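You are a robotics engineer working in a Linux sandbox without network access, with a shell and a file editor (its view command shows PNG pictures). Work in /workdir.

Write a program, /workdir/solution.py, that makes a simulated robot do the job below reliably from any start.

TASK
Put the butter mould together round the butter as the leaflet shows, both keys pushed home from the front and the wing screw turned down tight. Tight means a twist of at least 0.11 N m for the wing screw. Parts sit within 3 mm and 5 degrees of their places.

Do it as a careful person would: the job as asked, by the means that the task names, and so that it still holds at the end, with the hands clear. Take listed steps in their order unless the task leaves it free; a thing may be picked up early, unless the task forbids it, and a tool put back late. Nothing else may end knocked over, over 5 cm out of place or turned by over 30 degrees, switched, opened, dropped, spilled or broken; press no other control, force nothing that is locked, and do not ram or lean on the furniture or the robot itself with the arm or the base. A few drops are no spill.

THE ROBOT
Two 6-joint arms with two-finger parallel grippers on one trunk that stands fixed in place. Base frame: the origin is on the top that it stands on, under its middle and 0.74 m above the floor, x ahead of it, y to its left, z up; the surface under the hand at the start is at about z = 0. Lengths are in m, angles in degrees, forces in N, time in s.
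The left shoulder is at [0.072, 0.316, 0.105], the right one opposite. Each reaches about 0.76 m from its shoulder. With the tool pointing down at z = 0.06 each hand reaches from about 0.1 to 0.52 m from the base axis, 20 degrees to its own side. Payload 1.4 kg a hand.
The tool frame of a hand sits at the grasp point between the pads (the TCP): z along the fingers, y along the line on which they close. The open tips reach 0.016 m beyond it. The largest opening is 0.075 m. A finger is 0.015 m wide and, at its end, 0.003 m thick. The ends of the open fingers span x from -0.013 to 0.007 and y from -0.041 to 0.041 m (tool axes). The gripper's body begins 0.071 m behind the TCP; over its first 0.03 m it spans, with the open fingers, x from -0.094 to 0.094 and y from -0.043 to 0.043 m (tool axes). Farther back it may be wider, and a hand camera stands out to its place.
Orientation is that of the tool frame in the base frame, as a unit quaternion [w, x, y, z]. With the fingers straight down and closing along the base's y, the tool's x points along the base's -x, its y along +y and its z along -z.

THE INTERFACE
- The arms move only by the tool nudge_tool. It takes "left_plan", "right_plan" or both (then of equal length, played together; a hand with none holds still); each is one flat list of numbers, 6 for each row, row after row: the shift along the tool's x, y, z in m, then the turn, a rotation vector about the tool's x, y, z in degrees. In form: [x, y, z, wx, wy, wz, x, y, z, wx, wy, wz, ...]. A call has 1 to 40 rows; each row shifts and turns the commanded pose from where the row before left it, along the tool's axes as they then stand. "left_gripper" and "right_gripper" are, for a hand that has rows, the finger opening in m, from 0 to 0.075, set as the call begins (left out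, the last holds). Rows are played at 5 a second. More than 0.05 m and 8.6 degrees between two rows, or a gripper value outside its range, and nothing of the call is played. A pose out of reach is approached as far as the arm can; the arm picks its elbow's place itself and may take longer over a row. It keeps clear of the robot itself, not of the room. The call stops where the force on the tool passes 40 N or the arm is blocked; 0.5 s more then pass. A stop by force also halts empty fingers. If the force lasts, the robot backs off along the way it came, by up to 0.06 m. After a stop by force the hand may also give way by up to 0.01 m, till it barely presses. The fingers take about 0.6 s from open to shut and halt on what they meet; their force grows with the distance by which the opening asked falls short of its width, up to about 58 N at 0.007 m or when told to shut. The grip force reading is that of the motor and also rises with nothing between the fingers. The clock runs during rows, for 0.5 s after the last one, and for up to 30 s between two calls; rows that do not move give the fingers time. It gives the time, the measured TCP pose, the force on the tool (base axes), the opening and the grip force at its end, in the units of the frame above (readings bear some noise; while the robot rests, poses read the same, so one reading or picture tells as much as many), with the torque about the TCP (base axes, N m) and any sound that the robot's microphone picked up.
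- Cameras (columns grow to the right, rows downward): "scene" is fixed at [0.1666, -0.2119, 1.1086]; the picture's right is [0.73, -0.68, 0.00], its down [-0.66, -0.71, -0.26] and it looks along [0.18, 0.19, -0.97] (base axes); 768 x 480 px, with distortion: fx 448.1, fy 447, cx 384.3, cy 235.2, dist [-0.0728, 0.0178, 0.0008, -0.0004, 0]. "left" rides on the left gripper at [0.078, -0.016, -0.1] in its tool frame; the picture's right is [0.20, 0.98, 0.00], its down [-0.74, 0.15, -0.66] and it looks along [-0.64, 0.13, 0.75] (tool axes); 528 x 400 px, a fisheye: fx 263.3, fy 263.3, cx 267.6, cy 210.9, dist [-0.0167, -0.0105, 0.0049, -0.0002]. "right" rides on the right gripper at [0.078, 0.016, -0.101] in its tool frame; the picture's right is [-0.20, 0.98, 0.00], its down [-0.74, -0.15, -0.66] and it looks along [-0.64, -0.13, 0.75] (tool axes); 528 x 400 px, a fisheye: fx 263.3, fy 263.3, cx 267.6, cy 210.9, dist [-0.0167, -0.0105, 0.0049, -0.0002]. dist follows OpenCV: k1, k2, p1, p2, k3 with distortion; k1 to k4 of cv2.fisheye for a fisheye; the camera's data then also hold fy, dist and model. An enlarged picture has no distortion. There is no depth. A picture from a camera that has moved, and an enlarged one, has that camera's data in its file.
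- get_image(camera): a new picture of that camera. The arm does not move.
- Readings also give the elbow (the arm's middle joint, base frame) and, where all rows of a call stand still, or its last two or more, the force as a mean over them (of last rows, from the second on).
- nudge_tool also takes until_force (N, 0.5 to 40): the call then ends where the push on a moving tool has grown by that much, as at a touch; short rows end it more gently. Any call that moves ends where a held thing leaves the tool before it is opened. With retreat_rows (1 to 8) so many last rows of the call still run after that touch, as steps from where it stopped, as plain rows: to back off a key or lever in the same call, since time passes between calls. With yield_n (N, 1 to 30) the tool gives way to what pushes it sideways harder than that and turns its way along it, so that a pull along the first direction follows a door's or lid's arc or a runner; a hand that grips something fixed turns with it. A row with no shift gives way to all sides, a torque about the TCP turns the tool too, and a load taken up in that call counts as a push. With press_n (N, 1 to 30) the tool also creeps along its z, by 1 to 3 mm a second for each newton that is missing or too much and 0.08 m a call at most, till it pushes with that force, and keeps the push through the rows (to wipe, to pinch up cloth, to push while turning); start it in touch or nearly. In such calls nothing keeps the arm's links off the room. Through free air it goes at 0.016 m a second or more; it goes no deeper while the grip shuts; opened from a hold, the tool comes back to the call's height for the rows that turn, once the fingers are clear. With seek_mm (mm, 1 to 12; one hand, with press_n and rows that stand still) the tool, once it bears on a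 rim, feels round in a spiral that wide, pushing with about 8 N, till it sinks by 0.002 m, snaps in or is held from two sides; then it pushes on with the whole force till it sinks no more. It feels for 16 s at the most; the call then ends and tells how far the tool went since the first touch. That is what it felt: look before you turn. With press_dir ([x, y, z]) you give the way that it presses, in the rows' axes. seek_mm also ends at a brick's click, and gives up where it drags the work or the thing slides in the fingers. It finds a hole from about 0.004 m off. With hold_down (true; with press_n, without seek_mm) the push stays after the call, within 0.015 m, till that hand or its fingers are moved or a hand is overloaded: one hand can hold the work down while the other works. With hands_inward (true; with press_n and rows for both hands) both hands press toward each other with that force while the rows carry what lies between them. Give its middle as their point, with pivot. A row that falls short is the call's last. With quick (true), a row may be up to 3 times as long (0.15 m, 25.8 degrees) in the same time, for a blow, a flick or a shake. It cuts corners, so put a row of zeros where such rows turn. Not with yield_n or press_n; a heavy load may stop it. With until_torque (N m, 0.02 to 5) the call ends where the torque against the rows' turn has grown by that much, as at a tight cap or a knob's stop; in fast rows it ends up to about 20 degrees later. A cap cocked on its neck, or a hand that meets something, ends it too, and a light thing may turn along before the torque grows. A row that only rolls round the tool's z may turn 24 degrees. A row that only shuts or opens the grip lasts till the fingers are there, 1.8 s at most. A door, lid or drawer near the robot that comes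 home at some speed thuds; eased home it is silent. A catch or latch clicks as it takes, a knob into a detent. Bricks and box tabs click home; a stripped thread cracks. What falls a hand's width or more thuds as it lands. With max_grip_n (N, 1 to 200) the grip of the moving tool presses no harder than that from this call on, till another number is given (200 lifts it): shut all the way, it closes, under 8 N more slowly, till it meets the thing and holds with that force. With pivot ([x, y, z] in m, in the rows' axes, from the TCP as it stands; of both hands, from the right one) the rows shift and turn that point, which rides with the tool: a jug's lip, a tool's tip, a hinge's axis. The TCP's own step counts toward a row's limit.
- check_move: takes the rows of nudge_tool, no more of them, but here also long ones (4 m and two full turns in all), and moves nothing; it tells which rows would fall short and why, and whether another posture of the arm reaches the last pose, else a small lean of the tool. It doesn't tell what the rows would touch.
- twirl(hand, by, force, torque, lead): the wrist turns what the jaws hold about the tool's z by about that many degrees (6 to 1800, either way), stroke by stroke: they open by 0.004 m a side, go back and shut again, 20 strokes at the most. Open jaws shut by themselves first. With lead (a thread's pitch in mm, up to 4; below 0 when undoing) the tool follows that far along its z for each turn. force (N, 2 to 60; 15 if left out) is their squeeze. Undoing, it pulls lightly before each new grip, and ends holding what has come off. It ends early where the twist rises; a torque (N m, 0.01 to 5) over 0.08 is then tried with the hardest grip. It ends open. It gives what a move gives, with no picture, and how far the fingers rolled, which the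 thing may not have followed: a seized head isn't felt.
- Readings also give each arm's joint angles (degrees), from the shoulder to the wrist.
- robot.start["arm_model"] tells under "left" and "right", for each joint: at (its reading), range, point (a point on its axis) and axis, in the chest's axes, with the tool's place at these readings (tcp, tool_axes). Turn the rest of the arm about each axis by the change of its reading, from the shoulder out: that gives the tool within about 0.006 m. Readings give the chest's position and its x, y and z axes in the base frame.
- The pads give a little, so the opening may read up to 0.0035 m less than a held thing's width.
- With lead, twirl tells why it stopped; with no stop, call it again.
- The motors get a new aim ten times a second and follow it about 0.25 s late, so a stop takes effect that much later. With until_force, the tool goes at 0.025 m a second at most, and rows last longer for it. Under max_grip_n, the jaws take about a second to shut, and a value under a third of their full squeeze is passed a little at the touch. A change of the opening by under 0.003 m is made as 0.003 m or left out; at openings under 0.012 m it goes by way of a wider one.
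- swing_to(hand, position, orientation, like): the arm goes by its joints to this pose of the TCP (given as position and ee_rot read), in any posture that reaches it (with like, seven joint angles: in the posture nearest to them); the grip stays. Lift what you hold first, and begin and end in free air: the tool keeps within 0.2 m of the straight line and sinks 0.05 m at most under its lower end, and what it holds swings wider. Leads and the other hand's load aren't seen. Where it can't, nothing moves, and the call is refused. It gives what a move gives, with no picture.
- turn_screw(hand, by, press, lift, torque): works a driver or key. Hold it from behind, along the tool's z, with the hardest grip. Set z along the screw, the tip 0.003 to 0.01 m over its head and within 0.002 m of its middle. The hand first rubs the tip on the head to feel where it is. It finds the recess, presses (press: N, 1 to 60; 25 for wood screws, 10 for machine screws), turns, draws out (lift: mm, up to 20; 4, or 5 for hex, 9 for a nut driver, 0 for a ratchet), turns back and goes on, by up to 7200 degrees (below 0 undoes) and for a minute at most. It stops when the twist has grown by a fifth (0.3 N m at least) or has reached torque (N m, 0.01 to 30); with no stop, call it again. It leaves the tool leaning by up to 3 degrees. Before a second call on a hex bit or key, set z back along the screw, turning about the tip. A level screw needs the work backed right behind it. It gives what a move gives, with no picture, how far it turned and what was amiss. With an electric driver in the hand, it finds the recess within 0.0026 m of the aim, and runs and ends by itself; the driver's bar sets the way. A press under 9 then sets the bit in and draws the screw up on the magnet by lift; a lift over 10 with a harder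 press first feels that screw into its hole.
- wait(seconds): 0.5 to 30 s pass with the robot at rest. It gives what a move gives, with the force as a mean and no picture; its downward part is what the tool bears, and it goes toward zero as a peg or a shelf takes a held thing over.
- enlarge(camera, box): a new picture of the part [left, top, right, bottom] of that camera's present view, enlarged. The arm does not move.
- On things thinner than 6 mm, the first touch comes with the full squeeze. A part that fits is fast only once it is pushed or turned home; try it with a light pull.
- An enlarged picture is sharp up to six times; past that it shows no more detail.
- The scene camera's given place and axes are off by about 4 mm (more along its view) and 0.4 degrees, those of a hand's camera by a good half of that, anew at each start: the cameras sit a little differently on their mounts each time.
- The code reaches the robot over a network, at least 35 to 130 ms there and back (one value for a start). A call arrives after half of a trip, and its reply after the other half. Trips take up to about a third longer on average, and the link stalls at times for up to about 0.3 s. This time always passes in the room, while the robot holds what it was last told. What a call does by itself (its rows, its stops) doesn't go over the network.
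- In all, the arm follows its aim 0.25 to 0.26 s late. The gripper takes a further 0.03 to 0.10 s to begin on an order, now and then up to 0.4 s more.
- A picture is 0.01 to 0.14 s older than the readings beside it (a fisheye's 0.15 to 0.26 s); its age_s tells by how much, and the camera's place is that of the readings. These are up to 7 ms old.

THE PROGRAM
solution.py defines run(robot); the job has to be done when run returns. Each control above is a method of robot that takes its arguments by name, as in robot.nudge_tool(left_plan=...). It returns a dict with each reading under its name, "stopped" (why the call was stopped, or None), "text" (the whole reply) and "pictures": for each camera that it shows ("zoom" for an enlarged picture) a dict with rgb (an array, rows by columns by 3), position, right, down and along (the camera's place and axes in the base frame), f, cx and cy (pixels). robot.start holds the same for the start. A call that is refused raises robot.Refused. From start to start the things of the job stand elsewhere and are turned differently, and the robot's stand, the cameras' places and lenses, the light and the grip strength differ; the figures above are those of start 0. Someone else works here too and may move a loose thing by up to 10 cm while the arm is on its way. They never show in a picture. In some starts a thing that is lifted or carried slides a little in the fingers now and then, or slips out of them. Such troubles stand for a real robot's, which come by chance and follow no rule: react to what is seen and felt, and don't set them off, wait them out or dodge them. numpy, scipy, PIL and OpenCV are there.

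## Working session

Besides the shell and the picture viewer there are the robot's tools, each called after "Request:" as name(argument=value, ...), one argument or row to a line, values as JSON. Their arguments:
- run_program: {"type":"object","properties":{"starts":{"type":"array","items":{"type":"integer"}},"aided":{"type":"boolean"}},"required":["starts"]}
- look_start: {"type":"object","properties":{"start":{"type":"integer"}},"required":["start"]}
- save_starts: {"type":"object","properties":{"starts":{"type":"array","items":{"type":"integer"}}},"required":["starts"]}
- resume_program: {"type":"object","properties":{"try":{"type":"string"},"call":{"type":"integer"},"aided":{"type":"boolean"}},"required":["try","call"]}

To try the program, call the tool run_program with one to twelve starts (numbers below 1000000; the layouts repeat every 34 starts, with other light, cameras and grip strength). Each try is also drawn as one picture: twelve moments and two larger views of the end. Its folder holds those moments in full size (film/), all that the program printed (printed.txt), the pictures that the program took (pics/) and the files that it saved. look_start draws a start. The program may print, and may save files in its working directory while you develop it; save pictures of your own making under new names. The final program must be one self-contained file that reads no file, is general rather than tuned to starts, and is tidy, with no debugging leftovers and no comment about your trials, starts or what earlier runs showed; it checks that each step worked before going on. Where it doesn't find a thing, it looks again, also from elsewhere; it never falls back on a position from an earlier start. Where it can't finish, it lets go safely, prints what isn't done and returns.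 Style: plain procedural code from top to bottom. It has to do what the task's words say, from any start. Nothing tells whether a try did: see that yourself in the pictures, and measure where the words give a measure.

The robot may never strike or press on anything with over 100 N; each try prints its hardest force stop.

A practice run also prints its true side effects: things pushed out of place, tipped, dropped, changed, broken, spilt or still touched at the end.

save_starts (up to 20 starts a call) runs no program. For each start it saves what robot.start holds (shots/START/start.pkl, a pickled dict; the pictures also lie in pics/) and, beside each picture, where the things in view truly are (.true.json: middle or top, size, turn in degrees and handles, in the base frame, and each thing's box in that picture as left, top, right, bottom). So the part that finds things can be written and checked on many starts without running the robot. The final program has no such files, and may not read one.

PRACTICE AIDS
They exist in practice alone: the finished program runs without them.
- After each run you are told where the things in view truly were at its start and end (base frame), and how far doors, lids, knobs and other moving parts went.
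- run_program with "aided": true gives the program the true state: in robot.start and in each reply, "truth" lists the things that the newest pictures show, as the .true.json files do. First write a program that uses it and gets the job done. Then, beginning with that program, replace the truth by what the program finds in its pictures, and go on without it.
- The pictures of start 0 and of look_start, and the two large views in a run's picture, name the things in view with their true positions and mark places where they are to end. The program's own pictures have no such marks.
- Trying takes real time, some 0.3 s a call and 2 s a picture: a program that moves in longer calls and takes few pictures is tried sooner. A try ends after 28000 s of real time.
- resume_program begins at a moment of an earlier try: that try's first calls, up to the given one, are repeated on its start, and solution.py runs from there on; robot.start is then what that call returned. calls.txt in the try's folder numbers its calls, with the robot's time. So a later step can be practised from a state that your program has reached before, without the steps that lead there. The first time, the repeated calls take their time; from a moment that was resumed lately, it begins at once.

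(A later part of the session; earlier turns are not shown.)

```bash
cd /workdir; cat s/d_find.py s/e_clear.py s/f_arm.py
```

```text
# ---------------------------------------------------------------- finding things on the table

CELL = 0.005
CELLS = np.stack(np.meshgrid(np.arange(-0.1, 0.85, CELL), np.arange(-0.85, 0.9, CELL), [0.0]), -1)[:, :, 0]
TABLE = {'inland': np.where(CELLS[..., 0] > 0, 1.0, 0.0)}
UPRIGHT = np.eye(4)


def on_map(chart, points):
    return lookup(chart, (points[..., :2] - CELLS[0, 0, :2]) / CELL)


def resting(kind, attitude):
    """The pose of a thing that lies on the table in this attitude, with its middle over the origin."""
    corners = apply(attitude, SHAPES[kind]['corners'])
    low, high = corners.min(0), corners.max(0)
    return shift(-(low[0] + high[0]) / 2, -(low[1] + high[1]) / 2, SHAPES['slab']['high'][2] * (kind == 'butter') - low[2]) @ attitude


def middle_of(thing):
    body = SHAPES[thing['kind']]
    return apply(thing['pose'], (body['low'] + body['high']) / 2)


def unexplained(view, scene):
    """How much each pixel may show something new: not the robot, and none of the known things."""
    mask = np.ones(view['rgb'].shape[:2], np.float32)
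    for thing in scene:
        for pr in SHAPES[thing['kind']]['prisms']:
            cv2.fillConvexPoly(mask, cv2.convexHull(np.int32(np.clip(pixels(view, apply(thing['pose'], pr['corners'])), -5000, 5000) + 0.5)), 0)
    return mask * (1 - colours(view)['robot'])


def colour_evidence(kind, views, scene):
    """For each picture three maps: usable pixels, those of the thing's colour, and those of the ground round it."""
    own, maps = SHAPES[kind]['colour'], []
    for view in views:
        c, usable = colours(view), unexplained(view, scene)
        like = c[own] + {'wood': 0.6 * c['walnut'], 'walnut': 0.4 * c['wood'], 'butter': 0.2 * c['wood'], 'white': 0.3 * c['wood']}[own]
        maps.append((usable, usable * like, usable * (c['table'] + c['white'] * (own != 'white'))))
    return maps


def colour_score(views, maps, poses, body, ring):
    """How well the colours speak for a thing at each of these poses; a picture that shows otherwise counts against it."""
    score = np.zeros(len(poses))
    for view, (usable, own, ground) in zip(views, maps):
        near = np.flatnonzero(in_picture(view, pixels(view, poses[:, :3, 3]), -20))
        uv = lens(view, np.float32(apply(inv(view['pose']) @ poses[near], np.vstack([body, ring]))))
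        on, round_it = uv[:, :len(body)], uv[:, len(body):]
        a, b = lookup(usable, on).mean(1), lookup(usable, round_it).mean(1)
        score[near] += np.minimum(a, b) * (2 * lookup(own, on).mean(1) * lookup(ground, round_it).mean(1) / (a * b + 0.01) - 0.5)
    return score


def candidates(kind, views, scene, attitude, near, count):
    """The places and turns at which the colours speak most for the thing."""
    rest, maps = resting(kind, attitude), colour_evidence(kind, views, scene)
    corners, body = apply(rest, SHAPES[kind]['corners']), apply(rest, SHAPES[kind]['body'][:30])
    half = corners.max(0)[:2]
    pitch = np.clip(half.min() / 3.5, 4 * MM, 20 * MM)
    ring = np.c_[np.vstack([rect(*(2 * half + 2.5 * pitch)) * (u, v) for u, v in ((1, 1), (1, 0.35), (0.65, 1), (0.2, 1))]), np.zeros(16)]
    x, y = grid(np.arange(0.03, 0.8, pitch), np.arange(-0.8, 0.8, pitch))
    places = np.c_[x, y, np.full(len(x), body[:, 2].mean())]
    free = distance(obstacles([thing for thing in scene if {thing['kind'], kind} != {'butter', 'slab'}]), places) > 0.012
    places = places[free & (on_map(TABLE['inland'], places) > 0.01) & (True if near is None else norm(places[:, :2] - near[:2]) < near[2])]
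    seen = [[lookup(m, pixels(view, places)) for m in three[:2]] for view, three in zip(views, maps)]
    usable, own = np.sum(seen, 0)
    places = places[np.argsort(0.5 * usable - own)[:min(400, np.sum(own > 0.25 * usable + 0.1))]]
    yaws = np.linspace(-np.pi, np.pi, int(np.clip(5 * half.max() / pitch, 20, 48)), endpoint=False)
    i, yaw = grid(np.arange(len(places)), yaws)
    poses = flat(places[i, 0], places[i, 1], yaw)
    score, found = colour_score(views, maps, poses, body, ring), []
    while len(found) < count and len(score) and score.max() > 0:
        k = score.argmax()
        found.append(dict(kind=kind, pose=poses[k] @ rest, colour=score[k], pitch=pitch, turn=yaws[1] - yaws[0]))
        score[(norm(poses[:, :2, 3] - poses[k, :2, 3]) < 1.5 * half.min() + pitch) & (np.abs(wrap(yaw - yaw[k])) < 0.6)] = 0
    return found


def clearest(views, thing, scene, count):
    """The pictures that show most of the thing."""
    sizes = np.array([len(outline(view, thing, scene + [thing], 9)['uv']) for view in views])
    return [views[k] for k in np.argsort(-sizes)[:count] if sizes[k] > 5]


def find(kind, views, scene, attitudes=(UPRIGHT,), near=None, count=4, lean=0.0):
    """The thing of this kind that fits the pictures best, beside those of the scene; None if there is none."""
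    found = [thing for attitude in attitudes for thing in candidates(kind, views, scene, attitude, near, count)]
    best, top = None, max([thing['colour'] for thing in found], default=0)
    for thing in found:
        chosen = clearest(views, thing, scene, 3) if thing['colour'] > 0.55 * top else []
        if chosen:
            step = thing['pitch'] / MM
            doubt = freedom(shift(*thing['pose'][:3, 3]), (step, step, 4 * lean), (lean, lean, 0.7 * thing['turn'] / DEG))
            fit(chosen, [thing], scene + [thing], [[(thing, doubt)]], (9, 5, 3), (2, 1.2))
            thing['score'] = thing['match'] + 0.25 * thing['colour'] / top
            if thing['match'] > 0.3 and (best is None or thing['score'] > best['score']):
                best = thing
    return best


def spot(kind, views, scene, attitudes=(UPRIGHT,), near=None):
    """Searches all the pictures together and, if that leaves a doubt, each by itself; None where nothing fits well."""
    thing = find(kind, views, scene, attitudes, near)
    if thing and thing['match'] > 0.75:
        return thing
    found = [thing] + [find(kind, [view], scene, attitudes, near) for view in views]
    return max((thing for thing in found if thing and thing['match'] > 0.6 and thing['colour'] > 0.4), key=lambda thing: thing['match'], default=None)


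def chart_table(views):
    """Charts how far each spot lies inside the table's edge, and returns the leaflet, whose foot covers a strip of it."""
    seen = [pixels(view, CELLS) for view in views]
    blue = np.max([lookup(colours(view)['table'], uv) * in_picture(view, uv) for view, uv in zip(views, seen)], 0) > 0.7
    count, labels, stats, _ = cv2.connectedComponentsWithStats(cv2.morphologyEx(np.uint8(blue), cv2.MORPH_OPEN, np.ones((3, 3))))
    top = np.zeros(blue.shape, np.uint8)
    cv2.fillConvexPoly(top, cv2.convexHull(cv2.findNonZero(np.uint8(labels == 1 + stats[1:, cv2.CC_STAT_AREA].argmax()))), 1)
    TABLE['inland'] = cv2.distanceTransform(top, cv2.DIST_L2, 3) * CELL
    along, deep = grid(np.linspace(-200, 200, 17), (-88, -70))
    strips = [np.c_[along, deep], np.c_[along, -193 - deep]] + [np.c_[np.full(3, end), (-88, -75, -62)] for end in (-222, 222)]
    x, y, yaw = grid(np.arange(0.45, 0.85, 0.008), np.arange(-0.6, 0.6, 0.015), np.arange(-115, -64, 4) * DEG)
    poses = flat(x, y, yaw)
    foot, front, left, right = (on_map(blue, apply(poses, np.c_[strip, 0 * strip[:, 0]] * MM)).mean(1) for strip in strips)
    score = front - foot + 0.25 * (left + right)
    return dict(kind='leaflet', pose=poses[score.argmax()])


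# ---------------------------------------------------------------- keeping clear of things

def row_of(a, b, count, radius):
    return np.c_[np.linspace(a, b, count), np.full(count, radius)] * MM


def gripper_balls(hand, gap):
    """The gripper as balls (x, y, z, radius) in the tool frame."""
    x, y = grid(np.linspace(-85, -2, 6), np.linspace(-34, 34, 5))
    balls = [np.c_[x, y, np.full(30, -78), np.full(30, 11)] * MM, row_of((-44, 0, -110), (-44, 0, -190), 4, 31),
             row_of((0, 0, -113), (70, -15 * SIDE[hand], -113), 5, 10), row_of((86, -18 * SIDE[hand], -108), (92, -18 * SIDE[hand], -114), 2, 17)]
    fin = np.array([(5, 16), (-3, 16), (-13, 2), (-25, -11), (-37, -24), (-50, -37), (-70, -47), (-94, -53), (-94, -68), (-40, -60), (13, -62), (11, -45),
                    (10, -30), (8, -15), (7, 0), (6, 8), (-8, 9), (-19, -4), (-31, -17), (-60, -42), (-82, -50), (-10, -15), (-15, -35)])
    thick = np.interp(fin[:, 1], (-50, -30, -15, 0, 16), (23, 15, 9.5, 6, 3))
    for y in (gap / MM / 2 + 0 * thick, gap / MM / 2 + thick):
        balls += [np.c_[fin[:, 0], side * y, fin[:, 1], np.where(fin[:, 1] > 10, -3, 0)] * MM for side in (-1, 1)]
    return np.vstack(balls)


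ARM_BALLS = {1: row_of((0, 0, 130), (0, 0, 264), 3, 45), 2: row_of((0, 0, 60), (245, 0, 60), 6, 42),
             3: np.vstack([row_of((0, 0, 0), (74, 0, 0), 3, 42), row_of((74, 0, 45), (74, 0, 60), 2, 32)])}


def walls_of(pr):
    """Six planes (normal, offset) that enclose a prism."""
    loop = pr['loops'][0]
    if len(loop) != 4:
        loop = rect(*(pr['high'] - pr['low'])[:2], at=(pr['high'] + pr['low'])[:2] / 2)
    normals = unit((np.roll(loop, -1, 0) - loop)[:, ::-1] * (1, -1))
    planes = np.vstack([np.c_[normals, np.zeros(4), -(normals * loop).sum(1)], (0, 0, 1, -pr['high'][2]), (0, 0, -1, pr['low'][2])])
    return np.c_[planes[:, :3] @ pr['R'].T, planes[:, 3]]


WALLS = {kind: np.array([walls_of(pr) for pr in body['prisms']]) for kind, body in SHAPES.items()}
FIXTURES = np.array([walls_of(prism(rect(200, 110, at=(-50, 0)), 0, 900))] +
                    [walls_of(prism(rect(*size, at=root[:2] / MM), 0, height)) for root in ROOT.values() for size, height in (((80, 80), 140), ((80, 204), 12))])


def obstacles(scene):
    return np.concatenate([FIXTURES] + [WALLS[thing['kind']] @ inv(thing['pose']) for thing in scene])


def distance(walls, points):
    """How far each point is from the nearest obstacle, up to 8 cm."""
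    flat_points = np.float32(points.reshape(-1, 3))
    low, high = flat_points.min(0, initial=9), flat_points.max(0, initial=-9)
    near = (walls[..., :3] @ (low + high) / 2 - np.abs(walls[..., :3]) @ (high - low) / 2 + walls[..., 3]).max(1) < 0.08
    found = np.full(len(flat_points), 0.08, np.float32)
    for planes in np.float32(walls[near]):
        beyond = planes[:, :3] @ flat_points.T + planes[:, 3:]
        found = np.minimum(found, np.minimum(beyond.max(0), 0) + np.sqrt((np.maximum(beyond, 0)**2).sum(0)))
    return found.reshape(points.shape[:-1])


def load_balls(kind, held):
    points = SHAPES[kind]['points']
    points = points[::len(points) // 70 + 1]
    return np.c_[apply(held, points), np.zeros(len(points))]


def arm_walls(hand, q):
    """An arm as an obstacle for the other one."""
    frames = links(hand, q)
    boxes = ((1, rect(90, 90), 0, 310), (2, rect(400, 90, at=(160, 0)), -30, 105), (6, rect(205, 130, at=(5, 0)), -200, 16))
    return np.array([walls_of(prism(*box)) @ inv(frames[k]) for k, *box in boxes])


def clearance(hand, q, balls, walls, floor=0.0):
    """For each posture, how far the arm and these balls of its tool keep from the obstacles and from this height."""
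    frames = links(hand, q)
    points = np.concatenate([apply(frames[6], balls[:, :3])] + [apply(frames[k], b[:, :3]) for k, b in ARM_BALLS.items()], -2)
    radii = np.concatenate([balls[:, 3]] + [b[:, 3] for b in ARM_BALLS.values()])
    spare = np.minimum(distance(walls, points), points[..., 2] - floor) - radii
    upper_arm = apply(inv(frames[1]), points[..., :len(balls), :])
    upper_arm[..., 2] -= np.clip(upper_arm[..., 2], 0, 0.264)
    return np.minimum(spare.min(-1), (norm(upper_arm) - balls[:, 3]).min(-1) - 0.05)


# ---------------------------------------------------------------- grips, and where the parts belong

def grips_at(points, tilts, yaws=(0, 180), leans=(0,)):
    """Poses of the tool in a part's frame: from above, turned, tilted about the closing line (plus: camera up), leaning sideways."""
    i, tilt, yaw, lean = grid(np.arange(len(points)), *(np.array(angles) * DEG for angles in (tilts, yaws, leans)))
    at = np.array(points)[i] * MM
    return turn('z', yaw) @ shift(at[:, 0], 0, at[:, 1]) @ turn('x', lean) @ turn('y', -tilt) @ turn('x', np.pi)


def part_type(width, opening, force, *grips):
    """A leaning grip only serves to reach a far part, which then settles square between the fingers."""
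    grips = np.concatenate(grips)
    square = np.abs(grips[:, 2, 1]) < 0.01
    awkward = 0.8 * np.arccos(np.clip(-grips[:, 2, 2], -1, 1)) + 10 * np.abs(grips[:, 0, 3]) + 0.8 * ~square
    return dict(width=width * MM, opening=opening * MM, force=force, grips=grips, square=square, awkward=awkward)


TILTS, FEW_TILTS = (0, 8, -8, 16, -16, 25, -25, 35, -35), (0, -18, -35)
PARTS = {
    'pattern': part_type(52, 75, 200, grips_at([(0, 18.5)], TILTS), grips_at([(35, 20)], (15, 17)), grips_at([(0, 20)], FEW_TILTS, leans=(5, -5))),
    'butter': part_type(50, 72, 5, grips_at([(0, 28)], TILTS), grips_at([(9, 32), (13, 31)], (0, -3)), grips_at([(0, 28)], FEW_TILTS, leans=(7, -7))),
    'side': part_type(10, 28, 200, grips_at([(0, 70), (12, 70)], TILTS)),
    'end': part_type(10, 28, 200, grips_at([(0, 61), (10, 61)], TILTS)),
    'press': part_type(25.8, 46, 200, grips_at([(0, 32)], TILTS, range(0, 360, 45))),
    'bar': part_type(54, 75, 200, grips_at([(0, 18.5)], TILTS), grips_at([(0, 22)], FEW_TILTS, leans=(7, -7))),
    'key': part_type(14, 36, 200, shift(y=-0.025) @ grips_at([(0, 19.5)], (-27, -33, -38), (-90,)), shift(y=-0.018) @ grips_at([(0, 19.5)], (0, 15, -15, -30), (90, -90)),
                     shift(y=-0.018) @ grips_at([(0, 22)], FEW_TILTS, (90, -90), (12, -12))),
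    'screw': part_type(50, 72, 200, shift(z=0.042) @ grips_at([(0, 0)], (0, 12, -12, 25, -25, 40, -40, 55, -55, 70, -70), (90, -90)) @ shift(z=-0.009)),
}


def step(name, kind, place, hover, near, let_go=-1.5):
    """A part's place on the base, with two stations on the way there and the height at which it is let go (mm)."""
    turns = {'key': [0], 'screw': range(0, 360, 30)}.get(kind, [0, 180])
    return dict(name=name, kind=kind, places=flat(place[0] * MM, place[1] * MM, (place[3] + np.array(turns)) * DEG) @ shift(z=place[2] * MM),
                hover=np.array(hover) * MM, near=np.array(near) * MM, let_go=let_go * MM)


STEPS = (
    step('pattern block', 'pattern', (0, 0, 31.9, 0), (0, 0, 30), (0, 0, 10.5)),
    step('butter', 'butter', (0, 0, 43.9, 0), (0, 0, 25), (0, 0, 4)),
    step('back side', 'side', (0, 32.03, 23.3, 0), (0, 10, 66), (0, 0, 11.5), 1),
    step('front side', 'side', (0, -32.03, 23.3, 0), (0, -10, 66), (0, 0, 11.5), 1),
    step('first end board', 'end', (55.05, 0, 31.9, 90), (0, 0, 72), (0, 0, 59), 3),
    step('second end board', 'end', (-55.05, 0, 31.9, 90), (0, 0, 72), (0, 0, 59), 3),
    step('pressing block', 'press', (0, 0, 75.9, 0), (0, 0, 32), (0, 0, 15), 0),
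    step('bridge bar', 'bar', (0, 0, 115.9, 0), (0, 0, 60), (0, 0, 43.5)),
    step('first key', 'key', (100, -0.45, 131.9, 0), (0, -50, 18), (0, -37, 1.2)),
    step('second key', 'key', (-100, -0.45, 131.9, 0), (0, -50, 18), (0, -37, 1.2)),
    step('wing screw', 'screw', (0, 0, 125, 0), (0, 0, 25), (0, 0, 10)),
)


# ---------------------------------------------------------------- moving an arm

ROBOT = {}
ARMS = {hand: dict(offset=np.zeros(6), usual=np.zeros(6), sag=np.zeros(6), pull=np.zeros(6), load=None) for hand in SIDE}
THINGS = []
FRICTION = np.array([0.25, 0.7, 0.6, 0.6, 0.45, 0.45]) * DEG
PARKED = np.array([25, -30, 10, 80, 0, 0]) * DEG
UP = np.array([0, 0, 1.0])


class Trouble(Exception):
    """A step did not go as meant; the caller looks again and tries anew."""


def own_side(hand, q):
    return q * (SIDE[hand], 1, 1, 1, SIDE[hand], SIDE[hand])


def tool_as_read(reply, hand):
    w, x, y, z = reply[hand + '_ee_rot']
    T = shift(*reply[hand + '_position'])
    T[:3, :3] = Rotation.from_quat([x, y, z, w]).as_matrix()
    return T


def camera_as_read(picture):
    T = shift(*picture['position'])
    T[:3, :3] = Rotation.from_matrix(np.c_[picture['right'], picture['down'], picture['along']]).as_matrix()
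    return T


def take_readings(reply):
    for hand, arm in ARMS.items():
        arm.update(q=joints_for(hand, tool_as_read(reply, hand)) + arm['offset'], gap=reply[hand + '_finger_gap'])
    return reply


def begin(robot):
    ROBOT['robot'] = robot
    take_readings(robot.start)
    for hand, arm in ARMS.items():
        T = tool_as_read(robot.start, hand)
        mount = inv(T) @ camera_as_read(robot.start['pictures'][hand])
        arm.update(command=T, aim=arm['q'], given_mount=mount, mount=mount)


def tool(hand):
    return forward(hand, ARMS[hand]['q'])


def room(hand, q):
    """How far a posture is from a stretched arm and from the ends of the joints' ranges, which hold for the angles as read."""
    return np.fmin(leeway(q - ARMS[hand]['offset']), (q[..., 2] + 60 * DEG) / 3)


def set_offset(hand, offset):
    """Sets by how much the joints truly differ from their readings."""
    arm = ARMS[hand]
    arm.update(q=arm['q'] + offset - arm['offset'], aim=arm['aim'] + offset - arm['offset'], offset=offset)


def regain(hand):
    """After a stop the commanded pose is unknown: sets it to where the arm is."""
    arm = ARMS[hand]
    T = forward(hand, np.clip(arm['q'] - arm['offset'], LOW + 0.3 * DEG, HIGH - 0.3 * DEG))
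    x, y, z, w = Rotation.from_matrix(T[:3, :3]).as_quat()
    try:
        take_readings(ROBOT['robot'].swing_to(hand=hand, position=T[:3, 3].tolist(), orientation=[float(w), float(x), float(y), float(z)]))
    except ROBOT['robot'].Refused:
        pass
    arm.update(command=T, aim=joints_for(hand, T) + arm['offset'], sag=np.zeros(6), pull=np.zeros(6))


def play(hand, path, opening=None, **options):
    """Sends the arm through these postures, a row each, leading every joint by its friction."""
    arm, rows = ARMS[hand], []
    for q in path:
        arm['pull'] = np.clip(arm['pull'] + (q - arm['aim']) / (0.1 * DEG), -1, 1)
        T = forward(hand, np.clip(q - arm['offset'] + arm['sag'] + arm['pull'] * FRICTION, LOW + 0.3 * DEG, HIGH - 0.3 * DEG))
        step = step_of(inv(arm['command']) @ T)
        for left in range(int(max(norm(step[:3]) / 0.049, norm(step[3:]) / (8.5 * DEG))) + 1, 0, -1):
            step = step_of(inv(arm['command']) @ T) / left
            arm['command'] = arm['command'] @ shift(*step[:3]) @ screw_motion(np.r_[0, 0, 0, step[3:]])
            rows.append(np.r_[step[:3], step[3:] / DEG])
        arm['aim'] = q
    if opening is not None:
        options[hand + '_gripper'] = float(opening)
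    for first in range(0, len(rows), 40):
        reply = take_readings(ROBOT['robot'].nudge_tool(**{hand + '_plan': np.ravel(rows[first:first + 40]).tolist()}, **options))
        fault = reply['stopped'] or next((key for key in reply if 'out of reach' in key), None)
        if fault:
            regain(hand)
            raise Trouble(f'the {hand} arm stopped: {fault}')
    return reply


def paced(hand, postures, speed=0.2):
    """Rows along the joint path through these postures, at about this speed of the tool (m/s)."""
    dense = np.vstack([np.linspace(a, b, 20, endpoint=False) for a, b in zip(postures, postures[1:])] + [postures[-1]])
    T = forward(hand, dense)
    steps = inv(T[:-1]) @ T[1:]
    length = np.r_[0, np.cumsum(np.maximum(norm(steps[:, :3, 3]), 0.33 * Rotation.from_matrix(steps[:, :3, :3]).magnitude()) + 1e-9)]
    at = np.linspace(0, length[-1], int(length[-1] / (0.2 * speed)) + 2)[1:]
    return list(np.array([np.interp(at, length, joint) for joint in dense.T]).T)


def upright_enough(hand, T):
    """The postures for these poses, with the tool leaning outward where the wrist cannot bend or the arm cannot reach far enough."""
    at = T[..., None, :3, 3]
    about = shift(*np.moveaxis(at, -1, 0)) @ turn('z', np.arctan2(at[..., 1] - ROOT[hand][1], at[..., 0] - ROOT[hand][0]))
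    q = joints_for(hand, about @ turn('y', -np.arange(0, 50, 0.5) * DEG) @ inv(about) @ T[..., None, :, :])
    fine = (q[..., 3] - ARMS[hand]['offset'][3] < HIGH[3] - 1.2 * DEG) & (q[..., 2] > -62 * DEG)
    if not fine.any(-1).all():
        raise Trouble(f'a pose is beyond the {hand} arm')
    return np.take_along_axis(q, fine.argmax(-1)[..., None, None], -2)[..., 0, :]


def slide(hand, goal, speed=0.04):
    """Takes the tool to a pose on the straight way."""
    T = forward(hand, ARMS[hand]['aim'])
    way = step_of(inv(T) @ goal)
    poses = np.array([T @ shift(*way[:3] * share) @ screw_motion(np.r_[0, 0, 0, way[3:] * share]) for share in np.linspace(0, 1, 7)])
    play(hand, paced(hand, upright_enough(hand, poses), speed))


def move_by(hand, shifts, speed=0.06):
    slide(hand, shift(*shifts) @ forward(hand, ARMS[hand]['aim']), speed)


def easing(hand, q, away):
    """The last rows into a posture: every joint comes the same way each time, so it stops alike each time."""
    T = forward(hand, q)
    twists = joint_twists(hand, q)
    sideways = np.sign((twists[:3] - skew(T[:3, 3]) @ twists[3:]).T @ away + 1e-3)
    rates = np.nan_to_num(joints_for(hand, shift(*unit(away) * 0.004) @ T) - q) / DEG
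    back = np.where(np.abs(rates) > 0.15, np.sign(rates), sideways) * (0.6, 0.6, 1, 1, 0.7, 0.7)
    return [q + back * share * DEG for share in (1, 1, 0.65, 0.35, 0.15, 0.05, 0)]


def arrive(hand, q, away, way=(), opening=None):
    """Goes along the way and eases into the posture; what the joints then fall short is made up next time."""
    last = easing(hand, q, np.array(away, float))
    play(hand, paced(hand, [ARMS[hand]['aim'], *way, last[0]]) + last[1:], opening)
    ARMS[hand]['sag'] = np.clip(ARMS[hand]['sag'] + 0.8 * (q - ARMS[hand]['q']), -2 * DEG, 2 * DEG)


def set_fingers(hand, opening, force=200):
    play(hand, [ARMS[hand]['aim']], opening, max_grip_n=force)


def balls_of(hand, gap=None):
    arm = ARMS[hand]
    balls = gripper_balls(hand, arm['gap'] if gap is None else gap)
    return np.vstack([balls, load_balls(arm['load']['kind'], arm['held'])]) if arm['load'] else balls


def standing(*but):
    """The things that are in no hand, without these."""
    skipped = [id(thing) for thing in but] + [id(arm['load']) for arm in ARMS.values()]
    return [thing for thing in THINGS if id(thing) not in skipped]


def route(hand, goal, gap=None):
    """Postures between the present one and the goal that keep the arm and its load clear."""
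    start, balls, rng = ARMS[hand]['aim'], balls_of(hand, gap), np.random.default_rng(1)
    walls = np.concatenate([obstacles(standing()), arm_walls(OTHER[hand], ARMS[OTHER[hand]]['q'])])
    ends = np.array([start, goal])
    at_ends, places = clearance(hand, ends, balls, walls), forward(hand, ends)[:, :3, 3]
    lifts = np.array([0, -0.6, -1, 0.3, 0, 0]) * rng.uniform(0, 40 * DEG, (240, 2, 1))
    scatter = rng.normal(size=(240, 2, 6)) * np.linspace(0, 25 * DEG, 240)[:, None, None] * (0.6, 0.8, 0.8, 1, 1, 1)
    vias = np.clip(ends + lifts + scatter, LOW + 6 * DEG, HIGH - 4 * DEG)
    ways = [ends] + sorted((np.vstack([start, via, goal]) for via in vias), key=lambda way: np.abs(np.diff(way, axis=0)).max(1).sum())
    for margin in (0.03, 0.012):
        for way in ways:
            q = np.array(paced(hand, way, 0.07))
            frames = links(hand, q)
            need = np.minimum(margin, (at_ends - 2 * MM + 6 * margin * norm(frames[6][:, None, :3, 3] - places)).min(1))
            if norm(frames[4][:, :2, 3] - ROOT[hand][:2]).min() > 0.07 and all(np.all(clearance(hand, q[k::3], balls, walls) > need[k::3]) for k in range(min(3, len(q)))):
                return list(way[1:-1])
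    raise Trouble(f'no clear way for the {hand} arm')


def travel(hand, q, away=None, opening=None):
    """Takes the arm to a posture by a clear way; with away, it eases in from that side."""
    set_offset(hand, ARMS[hand]['usual'])
    way = route(hand, q, None if opening is None else max(opening, ARMS[hand]['gap']))
    ARMS[hand]['sag'] = np.zeros(6)
    if away is None:
        play(hand, paced(hand, [ARMS[hand]['aim'], *way, q]), opening)
    else:
        arrive(hand, q, away, way, opening)


def park(hand):
    if np.abs(ARMS[hand]['aim'] - own_side(hand, PARKED)).max() > 10 * DEG:
        travel(hand, own_side(hand, PARKED))
```

```bash
cd /workdir; cat s/g_survey.py s/h_look.py s/i_plan.py
```

```text
# ---------------------------------------------------------------- surveying the table, and learning how far the readings are off

SURVEY = np.array([(20, -20, 5, 80, -20, 95), (-25, -20, -5, 84, 0, 0), (-5, 5, -10, 75, 30, -90), (20, -10, -5, 82, 5, -105)]) * DEG
OFFSET_SPREAD = np.array([2, 1, 1, 1.5, 3.5, 3.5]) * DEG
LYING_SCREW = turn('x', 105 * DEG)


def picture(hand):
    arm = ARMS[hand]
    view = dict(ROBOT['robot'].get_image(camera=hand)['pictures'][hand])
    arm['q'] = joints_for(hand, camera_as_read(view) @ inv(arm['given_mount'])) + arm['offset']
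    if arm['load']:
        arm['load']['pose'] = tool(hand) @ arm['held']
    return dict(view, hand=hand, read=arm['q'] - arm['offset'], mount=arm['mount'], pose=tool(hand) @ arm['mount'], gripper=gripper_prisms(arm['gap']))


def enlarged(view, points):
    """A sharper picture of the part of this one that holds these points."""
    uv = np.clip(pixels(view, points), 30, np.array(view['rgb'].shape[1::-1]) - 30)
    box = np.r_[uv.min(0) - 25, uv.max(0) + 25].astype(int).tolist()
    zoom = ROBOT['robot'].enlarge(camera=view['hand'], box=box)['pictures']['zoom']
    return dict(zoom, whole=view, **{key: view[key] for key in ('hand', 'read', 'mount', 'pose', 'gripper')})


def wobble(view, size=1.0):
    """How far a hand's camera may be from where the corrected readings put it."""
    return freedom(view['pose'] @ shift(z=-0.05), [1.5 * size] * 3, [0.5 * size] * 3)


def survey_pictures(hands):
    views = []
    for hand in hands:
        park(OTHER[hand])
        for q in own_side(hand, SURVEY):
            travel(hand, q, opening=None if ARMS[hand]['load'] else 0.075)
            views.append(picture(hand))
    return views


def set_offsets(views, offsets):
    for hand, arm in ARMS.items():
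        arm['usual'] = offsets[hand]
        set_offset(hand, offsets[hand])
    for view in views:
        view.update(mount=ARMS[view['hand']]['mount'], pose=forward(view['hand'], view['read'] + offsets[view['hand']]) @ ARMS[view['hand']]['mount'])


def rough_offsets(views):
    """The joints' offsets that make the sightings of the larger things agree from picture to picture."""
    kinds, sightings = ('base', 'full rack', 'bar', 'butter', 'pattern', 'press'), []
    for view in views:
        scene = []
        for k, kind in enumerate(kinds):
            thing = find(kind, [view], scene, count=3, lean=3.0)
            if thing and thing['match'] > 0.72 and thing['colour'] > 0.45:
                scene.append(thing)
                sightings.append((view, k, apply(inv(view['pose']), middle_of(thing)), middle_of(thing)))
    heights = [SHAPES[kind]['high'][2] / 2 for kind in kinds]
    places = [np.median([at[:2] for _, j, _, at in sightings if j == k] or [(0.3, 0)], 0) for k in range(len(kinds))]

    def misses(x):
        offsets, out = dict(zip(SIDE, x[:12].reshape(2, 6) * OFFSET_SPREAD)), [0.7 * x[:12], 0.1 * x[12:]]
        for view, k, seen, _ in sightings:
            eye = forward(view['hand'], view['read'] + offsets[view['hand']]) @ view['mount']
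            expected = apply(inv(eye), np.r_[places[k] + 0.01 * x[12 + 2 * k:14 + 2 * k], heights[k]])
            out += [(unit(expected) - unit(seen)) / (0.8 * DEG), [np.log(norm(expected) / norm(seen)) / 0.04]]
        return np.concatenate(out)

    x = least_squares(misses, np.zeros(12 + 2 * len(kinds)), loss='soft_l1', max_nfev=25).x
    return dict(zip(SIDE, x[:12].reshape(2, 6) * OFFSET_SPREAD))


def adjust(views, scene):
    """Fits the joints' offsets and the things' places to all the pictures at once."""
    joints = [[(view, joint_twists(hand, view['read'] + ARMS[hand]['offset']) * OFFSET_SPREAD / 2.5) for view in views if view['hand'] == hand] for hand in SIDE]
    doubts = joints + [[(view, wobble(view))] for view in views] + [[(thing, sliding(thing, 10, 4))] for thing in scene]
    x = fit(views, [thing for thing in scene if thing['kind'] != 'leaflet'], scene, doubts, tolerances=(5, 3, 1.5, 0.8))
    fitted = [view['pose'] for view in views]
    set_offsets(views, {hand: ARMS[hand]['offset'] + change * OFFSET_SPREAD / 2.5 for hand, change in zip(SIDE, x)})
    for view, pose in zip(views, fitted):
        view['pose'] = pose


def lettering(views, base):
    """How much darker the base's top is where FRONT should stand than at the opposite edge."""
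    x, y = grid(np.linspace(-44, 44, 45), np.linspace(-65, -57, 5))
    points, middle, contrast = np.c_[x, y, np.full(len(x), 31.9)] * MM, np.abs(x) < 21, []
    for side in (1, -1):
        at = apply(base['pose'], points * (side, side, 1))
        seen = [lookup(tone(view)[..., 1], pixels(view, at)) for view in views if in_sight(view, at + (0, 0, MM), standing()).mean() > 0.95]
        contrast.append(np.mean([light[~middle].mean() - light[middle].mean() for light in seen]) if seen else 0.04)
    return contrast[0] - contrast[1]


def of_kind(kind):
    return [thing for thing in THINGS if thing['kind'] == kind]


def note(kind, views, attitudes=(UPRIGHT,), near=None):
    thing = spot(kind, views, THINGS, attitudes, near)
    if thing:
        THINGS.append(thing)
    return thing


def survey():
    """Looks over the table with both hands and notes the things on it."""
    for hand in SIDE:
        move_by(hand, 0.12 * UP, 0.15)
    views = survey_pictures(SIDE)
    set_offsets(views, rough_offsets(views))
    THINGS.append(chart_table(views))
    for kind in ('base', 'full rack', 'bar', 'butter', 'pattern', 'press'):
        note(kind, views)
    adjust(views, THINGS)
    THINGS[0] = chart_table(views)
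    for butter in of_kind('butter'):
        if not note('slab', views, near=np.r_[butter['pose'][:2, 3], 0.08]):
            THINGS.append(dict(kind='slab', pose=shift(z=-butter['pose'][2, 3]) @ butter['pose']))
    lying = note('screw', views, [LYING_SCREW])
    note('key', views)
    note('key', views)
    for rack in of_kind('full rack'):
        rack['kind'] = 'rack'
        for kind, y, _ in RACK_SLOTS + (() if lying else (('screw', 80.7, 0),)):
            THINGS.append(dict(kind=kind, pose=rack['pose'] @ shift(0, y * MM, 5 * MM), on=rack))
    for base in of_kind('base'):
        if lettering(views, base) < 0:
            base['pose'] = base['pose'] @ turn('z', np.pi)


# ---------------------------------------------------------------- looking from close by

JOINT_PLAY = np.array([0.7, 0.6, 0.6, 0.7, 1.0, 1.0]) * DEG


def group_of(thing):
    """The carrier that a thing stands on, or the thing itself, and all that stands on it."""
    root = thing.get('on', thing)
    return [root] + [other for other in THINGS if other.get('on') is root]


def own_freedom(thing, shifts, turns):
    return [(thing, freedom(thing['pose'] @ shift(*SHAPES[thing['kind']]['body'].mean(0)), shifts, turns))]


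def in_fingers(hand, size):
    return [(ARMS[hand]['load'], freedom(tool(hand), np.multiply((3, 1.5, 3), size), np.multiply((1.5, 4, 2), size)))]


def look(hand, subject=None, rough=False, loose=0.0):
    """Fits a picture: the arm's true posture, where the subject stands, and how the load sits in the fingers.

    With rough, the subject may be a good way off; loose tells how far it may be from its place on its carrier."""
    arm, views = ARMS[hand], [picture(hand)]
    load = [arm['load']] if arm['load'] else []
    group = group_of(subject) if subject else []
    fitted = group[:1] + [thing for thing in group[1:] if thing is subject]
    offset = arm['offset']

    def doubts(size):
        joints = together(views + load, joint_twists(hand, arm['q']) * JOINT_PLAY)
        own = [own_freedom(subject, np.multiply((1, 1, 0.6), loose), np.multiply((0.8, 0.8, 0.8), loose))] if loose else []
        return [joints] + ([together(group, sliding(group[0], 3 * size, 1.5 * size))] if group else []) + own

    if rough and fitted:
        offset = offset + JOINT_PLAY * fit(views, fitted, THINGS, doubts(2.5), (13, 9, 5, 3), (2.5, 1.5))[0]
    if load:
        before = load[0].get('match', 1.0)
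        fit(views, load, THINGS, [in_fingers(hand, 0.4)], tolerances=(1.5, 0.8))
        if load[0]['match'] < before - 0.12:
            fit(views, load, THINGS, [in_fingers(hand, 2.0)], (13, 9, 5, 3), (2.5, 1.5))
    close_up = (load or [subject])[0]
    views.append(enlarged(views[0], apply(close_up['pose'], SHAPES[close_up['kind']]['corners'])))
    offset = offset + JOINT_PLAY * fit(views, fitted + load, THINGS, doubts(1) + [in_fingers(hand, 0.5) for _ in load], tolerances=(4, 2, 1, 0.6))[0]
    set_offset(hand, offset)
    if load:
        arm['held'] = views[0]['mount'] @ inv(views[0]['pose']) @ load[0]['pose']
        load[0]['pose'] = tool(hand) @ arm['held']
    return views


def misplacement(kind, pose, goal):
    """How far each corner of a thing is from where it should be, in the goal's axes."""
    low, high = SHAPES[kind]['low'], SHAPES[kind]['high']
    corners = np.transpose(grid(*zip(low, high)))
    return apply(inv(goal) @ pose, corners) - corners


# ---------------------------------------------------------------- choosing hands, grips and spots on the table

def joint_room(hand, stations):
    """The least room that the joints have at the stations (first axis) of each way of the tool."""
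    return room(hand, joints_for(hand, np.array(stations))).min(0)


def merits(hand, stations, balls, walls):
    """How good each way of the tool is at its stations; below zero where it cannot be used."""
    spare = joint_room(hand, stations)
    merit, usable = np.full(spare.shape, -1.0), spare > 2.5 * DEG
    if usable.any():
        clear = clearance(hand, joints_for(hand, np.array(stations)[:, usable]), balls, walls, -0.01).min(0)
        merit[usable] = np.where(clear > 2.5 * MM, 1 + np.minimum(clear / (8 * MM), 1) + np.minimum(spare[usable] / (8 * DEG), 1), -1)
    return merit


def taking_stations(T):
    return [T, shift(z=0.02) @ T]


def placing_stations(mould, task, grips):
    return [mould @ (shift(*way) @ task['places'][:, None] @ grips) for way in (task['let_go'] * UP, task['near'])]


def releasing_balls(hand, kind):
    return np.vstack([gripper_balls(hand, PARTS[kind]['width'] + extra) for extra in (0, 0.007)])


def taking_merits(hand, part, pose):
    kind = part['kind']
    walls = obstacles(standing(part) + [dict(kind=kind, pose=pose)])
    return merits(hand, taking_stations(pose @ PARTS[kind]['grips']), gripper_balls(hand, PARTS[kind]['opening']), walls)


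def placing_merits(hand, part, base, task, grips):
    """For each way round that the part may lie in its place, and each grip, how well the hand can put it there."""
    return merits(hand, placing_stations(base['pose'], task, grips), releasing_balls(hand, part['kind']), obstacles(standing(part)))


def onward_merits(part, base, task):
    """For each hand and grip, how well it can put the part in its place."""
    kind = PARTS[part['kind']]
    return np.where(kind['square'], [placing_merits(hand, part, base, task, kind['grips']).max(0) for hand in SIDE], -1)


def chart_of(things):
    return distance(obstacles(things)[len(FIXTURES):], CELLS + 3 * MM * UP)


def free_chart(things):
    """How far each spot of the table is from these things, the robot and the table's edge."""
    return np.minimum(distance(obstacles(things), CELLS + 3 * MM * UP), TABLE['inland'] - 0.02)


def free_spots(part, keep_out):
    """Poses where the part can be set down for a while, and how welcome each is; butter stays on its slab or the pattern block if it can."""
    x, y, yaw = grid(np.arange(0.16, 0.55, 0.025), np.arange(-0.45, 0.5, 0.025), np.arange(0, 360, 30) * DEG)
    half = (SHAPES[part['kind']]['high'] - SHAPES[part['kind']]['low'])[:2] / 2
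    points = apply(flat(x, y, yaw), np.c_[np.transpose(grid(np.linspace(-1, 1, 7), (-1, 0, 1))) * half, np.zeros(21)])
    free = on_map(free_chart(standing(part) + keep_out), points).min(1)
    poses, welcome = (flat(x, y, yaw) @ resting(part['kind'], LYING_SCREW if part['kind'] == 'screw' else UPRIGHT))[free > 0.03], 6 * free[free > 0.03]
    if part['kind'] == 'butter':
        along, yaw = grid((-0.03, 0, 0.03), np.arange(0, 180, 15) * DEG)
        clean = [slab['pose'] @ flat(along, 0, yaw) @ shift(z=0.005) for slab in of_kind('slab')]
        clean += [block['pose'] @ flat(0, 0, yaw[:12]) @ shift(z=0.012) for block in of_kind('pattern') if 'on' in block]
        poses = np.concatenate([shift(z=-0.005) @ poses] + clean)
        welcome = np.r_[welcome - 5, np.zeros(len(poses) - len(welcome))]
    return poses, welcome


def choose_grip(part, onward):
    """The hand and the grip with which the part can go straight to its place, or None."""
    kind = PARTS[part['kind']]
    take = np.array([taking_merits(hand, part, part['pose']) for hand in SIDE])
    worth = np.where(np.minimum(take, onward) > 0, take / 2 + onward - kind['awkward'], -9)
    hand, grip = np.unravel_index(worth.argmax(), worth.shape)
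    return (list(SIDE)[hand], kind['grips'][grip]) if worth.max() > -9 else None


def choose_relay(part, onward, keep_out=()):
    """A hand, a grip and a free spot from which the part gets to its place in one more move, else in two."""
    kind = PARTS[part['kind']]
    poses, welcome = free_spots(part, list(keep_out))
    take = np.array([taking_merits(hand, part, part['pose']) for hand in SIDE])
    spare = np.minimum(np.stack([joint_room(hand, taking_stations(poses[:, None] @ kind['grips'])) for hand in SIDE], 1) / (8 * DEG), 1.3)
    first, last = np.where(take > 0, spare, -1).max((1, 2)), np.where(onward > 0, spare, -1).max((1, 2))
    between = np.minimum(spare, np.minimum(spare, (last + np.minimum(welcome, 0))[:, None, None]).max(0, initial=-1)).max((1, 2))
    worth = np.minimum(first, np.maximum(last, 0.2 * between)) + welcome - 0.5 * norm(poses[:, :2, 3] - part['pose'][:2, 3])
    moved = np.abs(poses - part['pose']).max((1, 2)) > 0.02
    options = []
    for k in [k for k in np.argsort(-worth) if first[k] > 0.4 and moved[k] and max(last[k], between[k]) > 0.4][:30]:
        there = np.array([taking_merits(hand, part, poses[k]) for hand in SIDE])
        both = np.where(np.minimum(take, there) > 0, np.minimum(take, there) - kind['awkward'], -9)
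        hand, grip = np.unravel_index(both.argmax(), both.shape)
        if both.max() > -9:
            options.append((worth[k] + both.max() + 2 * np.where(onward > 0, there, 0).max(), list(SIDE)[hand], kind['grips'][grip], poses[k]))
    if not options:
        raise Trouble(f"no hand can take the {part['kind']} to a free spot")
    return max(options, key=lambda option: option[0])[1:]


# ---------------------------------------------------------------- choosing where the base stands, and its way there

POST_GRIPS = np.array([flat(x, 0, quarter * np.pi / 2) @ shift(z=0.098) @ turn('x', np.pi) for x in (-0.1, 0.1) for quarter in range(4)])
FOOTPRINT = np.transpose(grid(np.linspace(-0.123, 0.123, 11), np.linspace(-0.069, 0.069, 7), [0.0]))


def fitting_grips(hand, task):
    """Which grips keep the gripper clear of the mould as it stands at this step."""
    earlier = STEPS[:[other is task for other in STEPS].index(True)]
    walls = obstacles([dict(kind='base', pose=UPRIGHT)] + [dict(kind=other['kind'], pose=other['places'][0]) for other in earlier])[len(FIXTURES):]
    balls, T = releasing_balls(hand, task['kind']), np.array(placing_stations(UPRIGHT, task, PARTS[task['kind']]['grips']))[:, 0]
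    return PARTS[task['kind']]['square'] & ((distance(walls, apply(T, balls[:, :3])) - balls[:, 3]).min((0, 2)) > 3 * MM)


def site_costs(poses):
    """How awkward the work would be with the base at each of these poses; infinite where a step could not be done."""
    cost = np.zeros(len(poses))
    for task in STEPS[-2::-1] + STEPS[-1:]:
        kind, alive = task['kind'], np.flatnonzero(cost < 30)
        best = np.full(len(poses), np.inf)
        for hand in SIDE:
            fitting = fitting_grips(hand, task)
            direct = np.mean([taking_merits(hand, part, part['pose'])[fitting] > 0 for part in of_kind(kind)] or [fitting[fitting]], 0)
            for chunk in np.array_split(alive, len(alive) // 300 + 1):
                q = joints_for(hand, np.array(placing_stations(poses[chunk, None, None], task, PARTS[kind]['grips'][fitting])))
                spare = room(hand, q).min(0) / DEG
                if kind in ('pattern', 'butter'):
                    wrist = apply(inv(poses[chunk, None, None]) @ links(hand, np.nan_to_num(q[0]))[3], ARM_BALLS[3][:, :3])
                    spare[(distance(WALLS['base'], wrist) - ARM_BALLS[3][:, 3]).min(-1) < 5 * MM] = -1
                each = np.where(spare > 2.8, (np.maximum(8 - spare, 0) / 4)**2, np.inf).min(1) + PARTS[kind]['awkward'][fitting] + 0.6 * (1 - direct)
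                best[chunk] = np.minimum(best[chunk], each.min(1, initial=np.inf))
        cost += best
    return cost


def loose_parts():
    return [thing for thing in standing() if thing['kind'] in PARTS and thing['kind'] != 'butter' and 'on' not in thing]


def plan_base(base):
    """The way of the base to a good site, as a list of (pose, number of the hand and grip that moves it there)."""
    at = base['pose'][:2, 3]
    steps = [np.arange(np.ceil((low - v) / 0.02), (high - v) / 0.02) for v, low, high in zip(at, (0.17, -0.36), (0.58, 0.44))] + [np.arange(36)]
    i, j, k = grid(*steps)
    poses = flat(at[0] + 0.02 * i, at[1] + 0.02 * j, yaw_of(base['pose']) + 10 * DEG * k)
    start, loose = np.argmin(np.abs(i) + np.abs(j) + k), loose_parts()
    covered = apply(poses, FOOTPRINT)
    fixed = on_map(free_chart(standing(base, *loose)), covered).min(1)
    free = np.array([on_map(chart_of([part]), covered).min(1) for part in loose]).reshape(-1, len(poses))
    open_poses = np.flatnonzero(fixed >= min(0.012, fixed[start]))
    usable = np.zeros((16, len(poses)), bool)
    usable[:, open_poses] = np.concatenate([joint_room(hand, [poses[open_poses] @ POST_GRIPS[:, None]]) > 5 * DEG for hand in SIDE])
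    toll = 0.05 + 0.4 * np.clip(1 - fixed / 0.03, 0, 1) + 0.4 * np.clip(1 - free / 0.025, 0, 1).sum(0)
    number = np.arange(len(poses)).reshape([len(axis) for axis in steps])
    edges = []
    for move in np.transpose(grid(*[(-1, 0, 1)] * 3)):
        to = np.roll(number, -move, (0, 1, 2)).ravel()
        grip, pose = np.nonzero(usable & usable[:, to] & (np.abs(i[to] - i) + np.abs(j[to] - j) < 3))
        edges.append((grip * len(poses) + pose, grip * len(poses) + to[pose], toll[to[pose]] * norm(move)))
    grip, pose = np.nonzero(usable)
    for ends in ((grip * len(poses) + pose, 16 * len(poses) + pose), (16 * len(poses) + pose, grip * len(poses) + pose)):
        edges.append(ends + (np.full(len(pose), 0.5),))
    a, b, weight = np.concatenate(edges, 1)
    graph = coo_matrix((weight, (a.astype(int), b.astype(int))), (17 * len(poses),) * 2).tocsr()
    far, before = dijkstra(graph, indices=16 * len(poses) + start, return_predecessors=True)
    total = far[-len(poses):] + 3 * np.clip(1 - fixed / 0.05, 0, 1) + 2 * np.clip(1 - free / 0.06, 0, 1).sum(0)
    total[np.isfinite(total)] += site_costs(poses[np.isfinite(total)])
    if not np.isfinite(total.min()):
        raise Trouble('there is no site where the base can be worked on')
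    node, way = 16 * len(poses) + total.argmin(), []
    while before[node] >= 0:
        if node < 16 * len(poses):
            way.insert(0, (poses[node % len(poses)], node // len(poses)))
        node = before[node]
    return way


def in_the_way(base, way):
    """A loose part that the base would touch on this way, or put out of the hands' reach."""
    poses, at = np.array([pose for pose, _ in way]), base['pose']
    for part in loose_parts():
        base['pose'] = poses[-1]
        shut_in = max(taking_merits(hand, part, part['pose']).max() for hand in SIDE) < 0
        base['pose'] = at
        if shut_in or on_map(chart_of([part]), apply(poses, FOOTPRINT)).min() < 0.012:
            if max(taking_merits(hand, part, part['pose']).max() for hand in SIDE) > 0:
                return part
```

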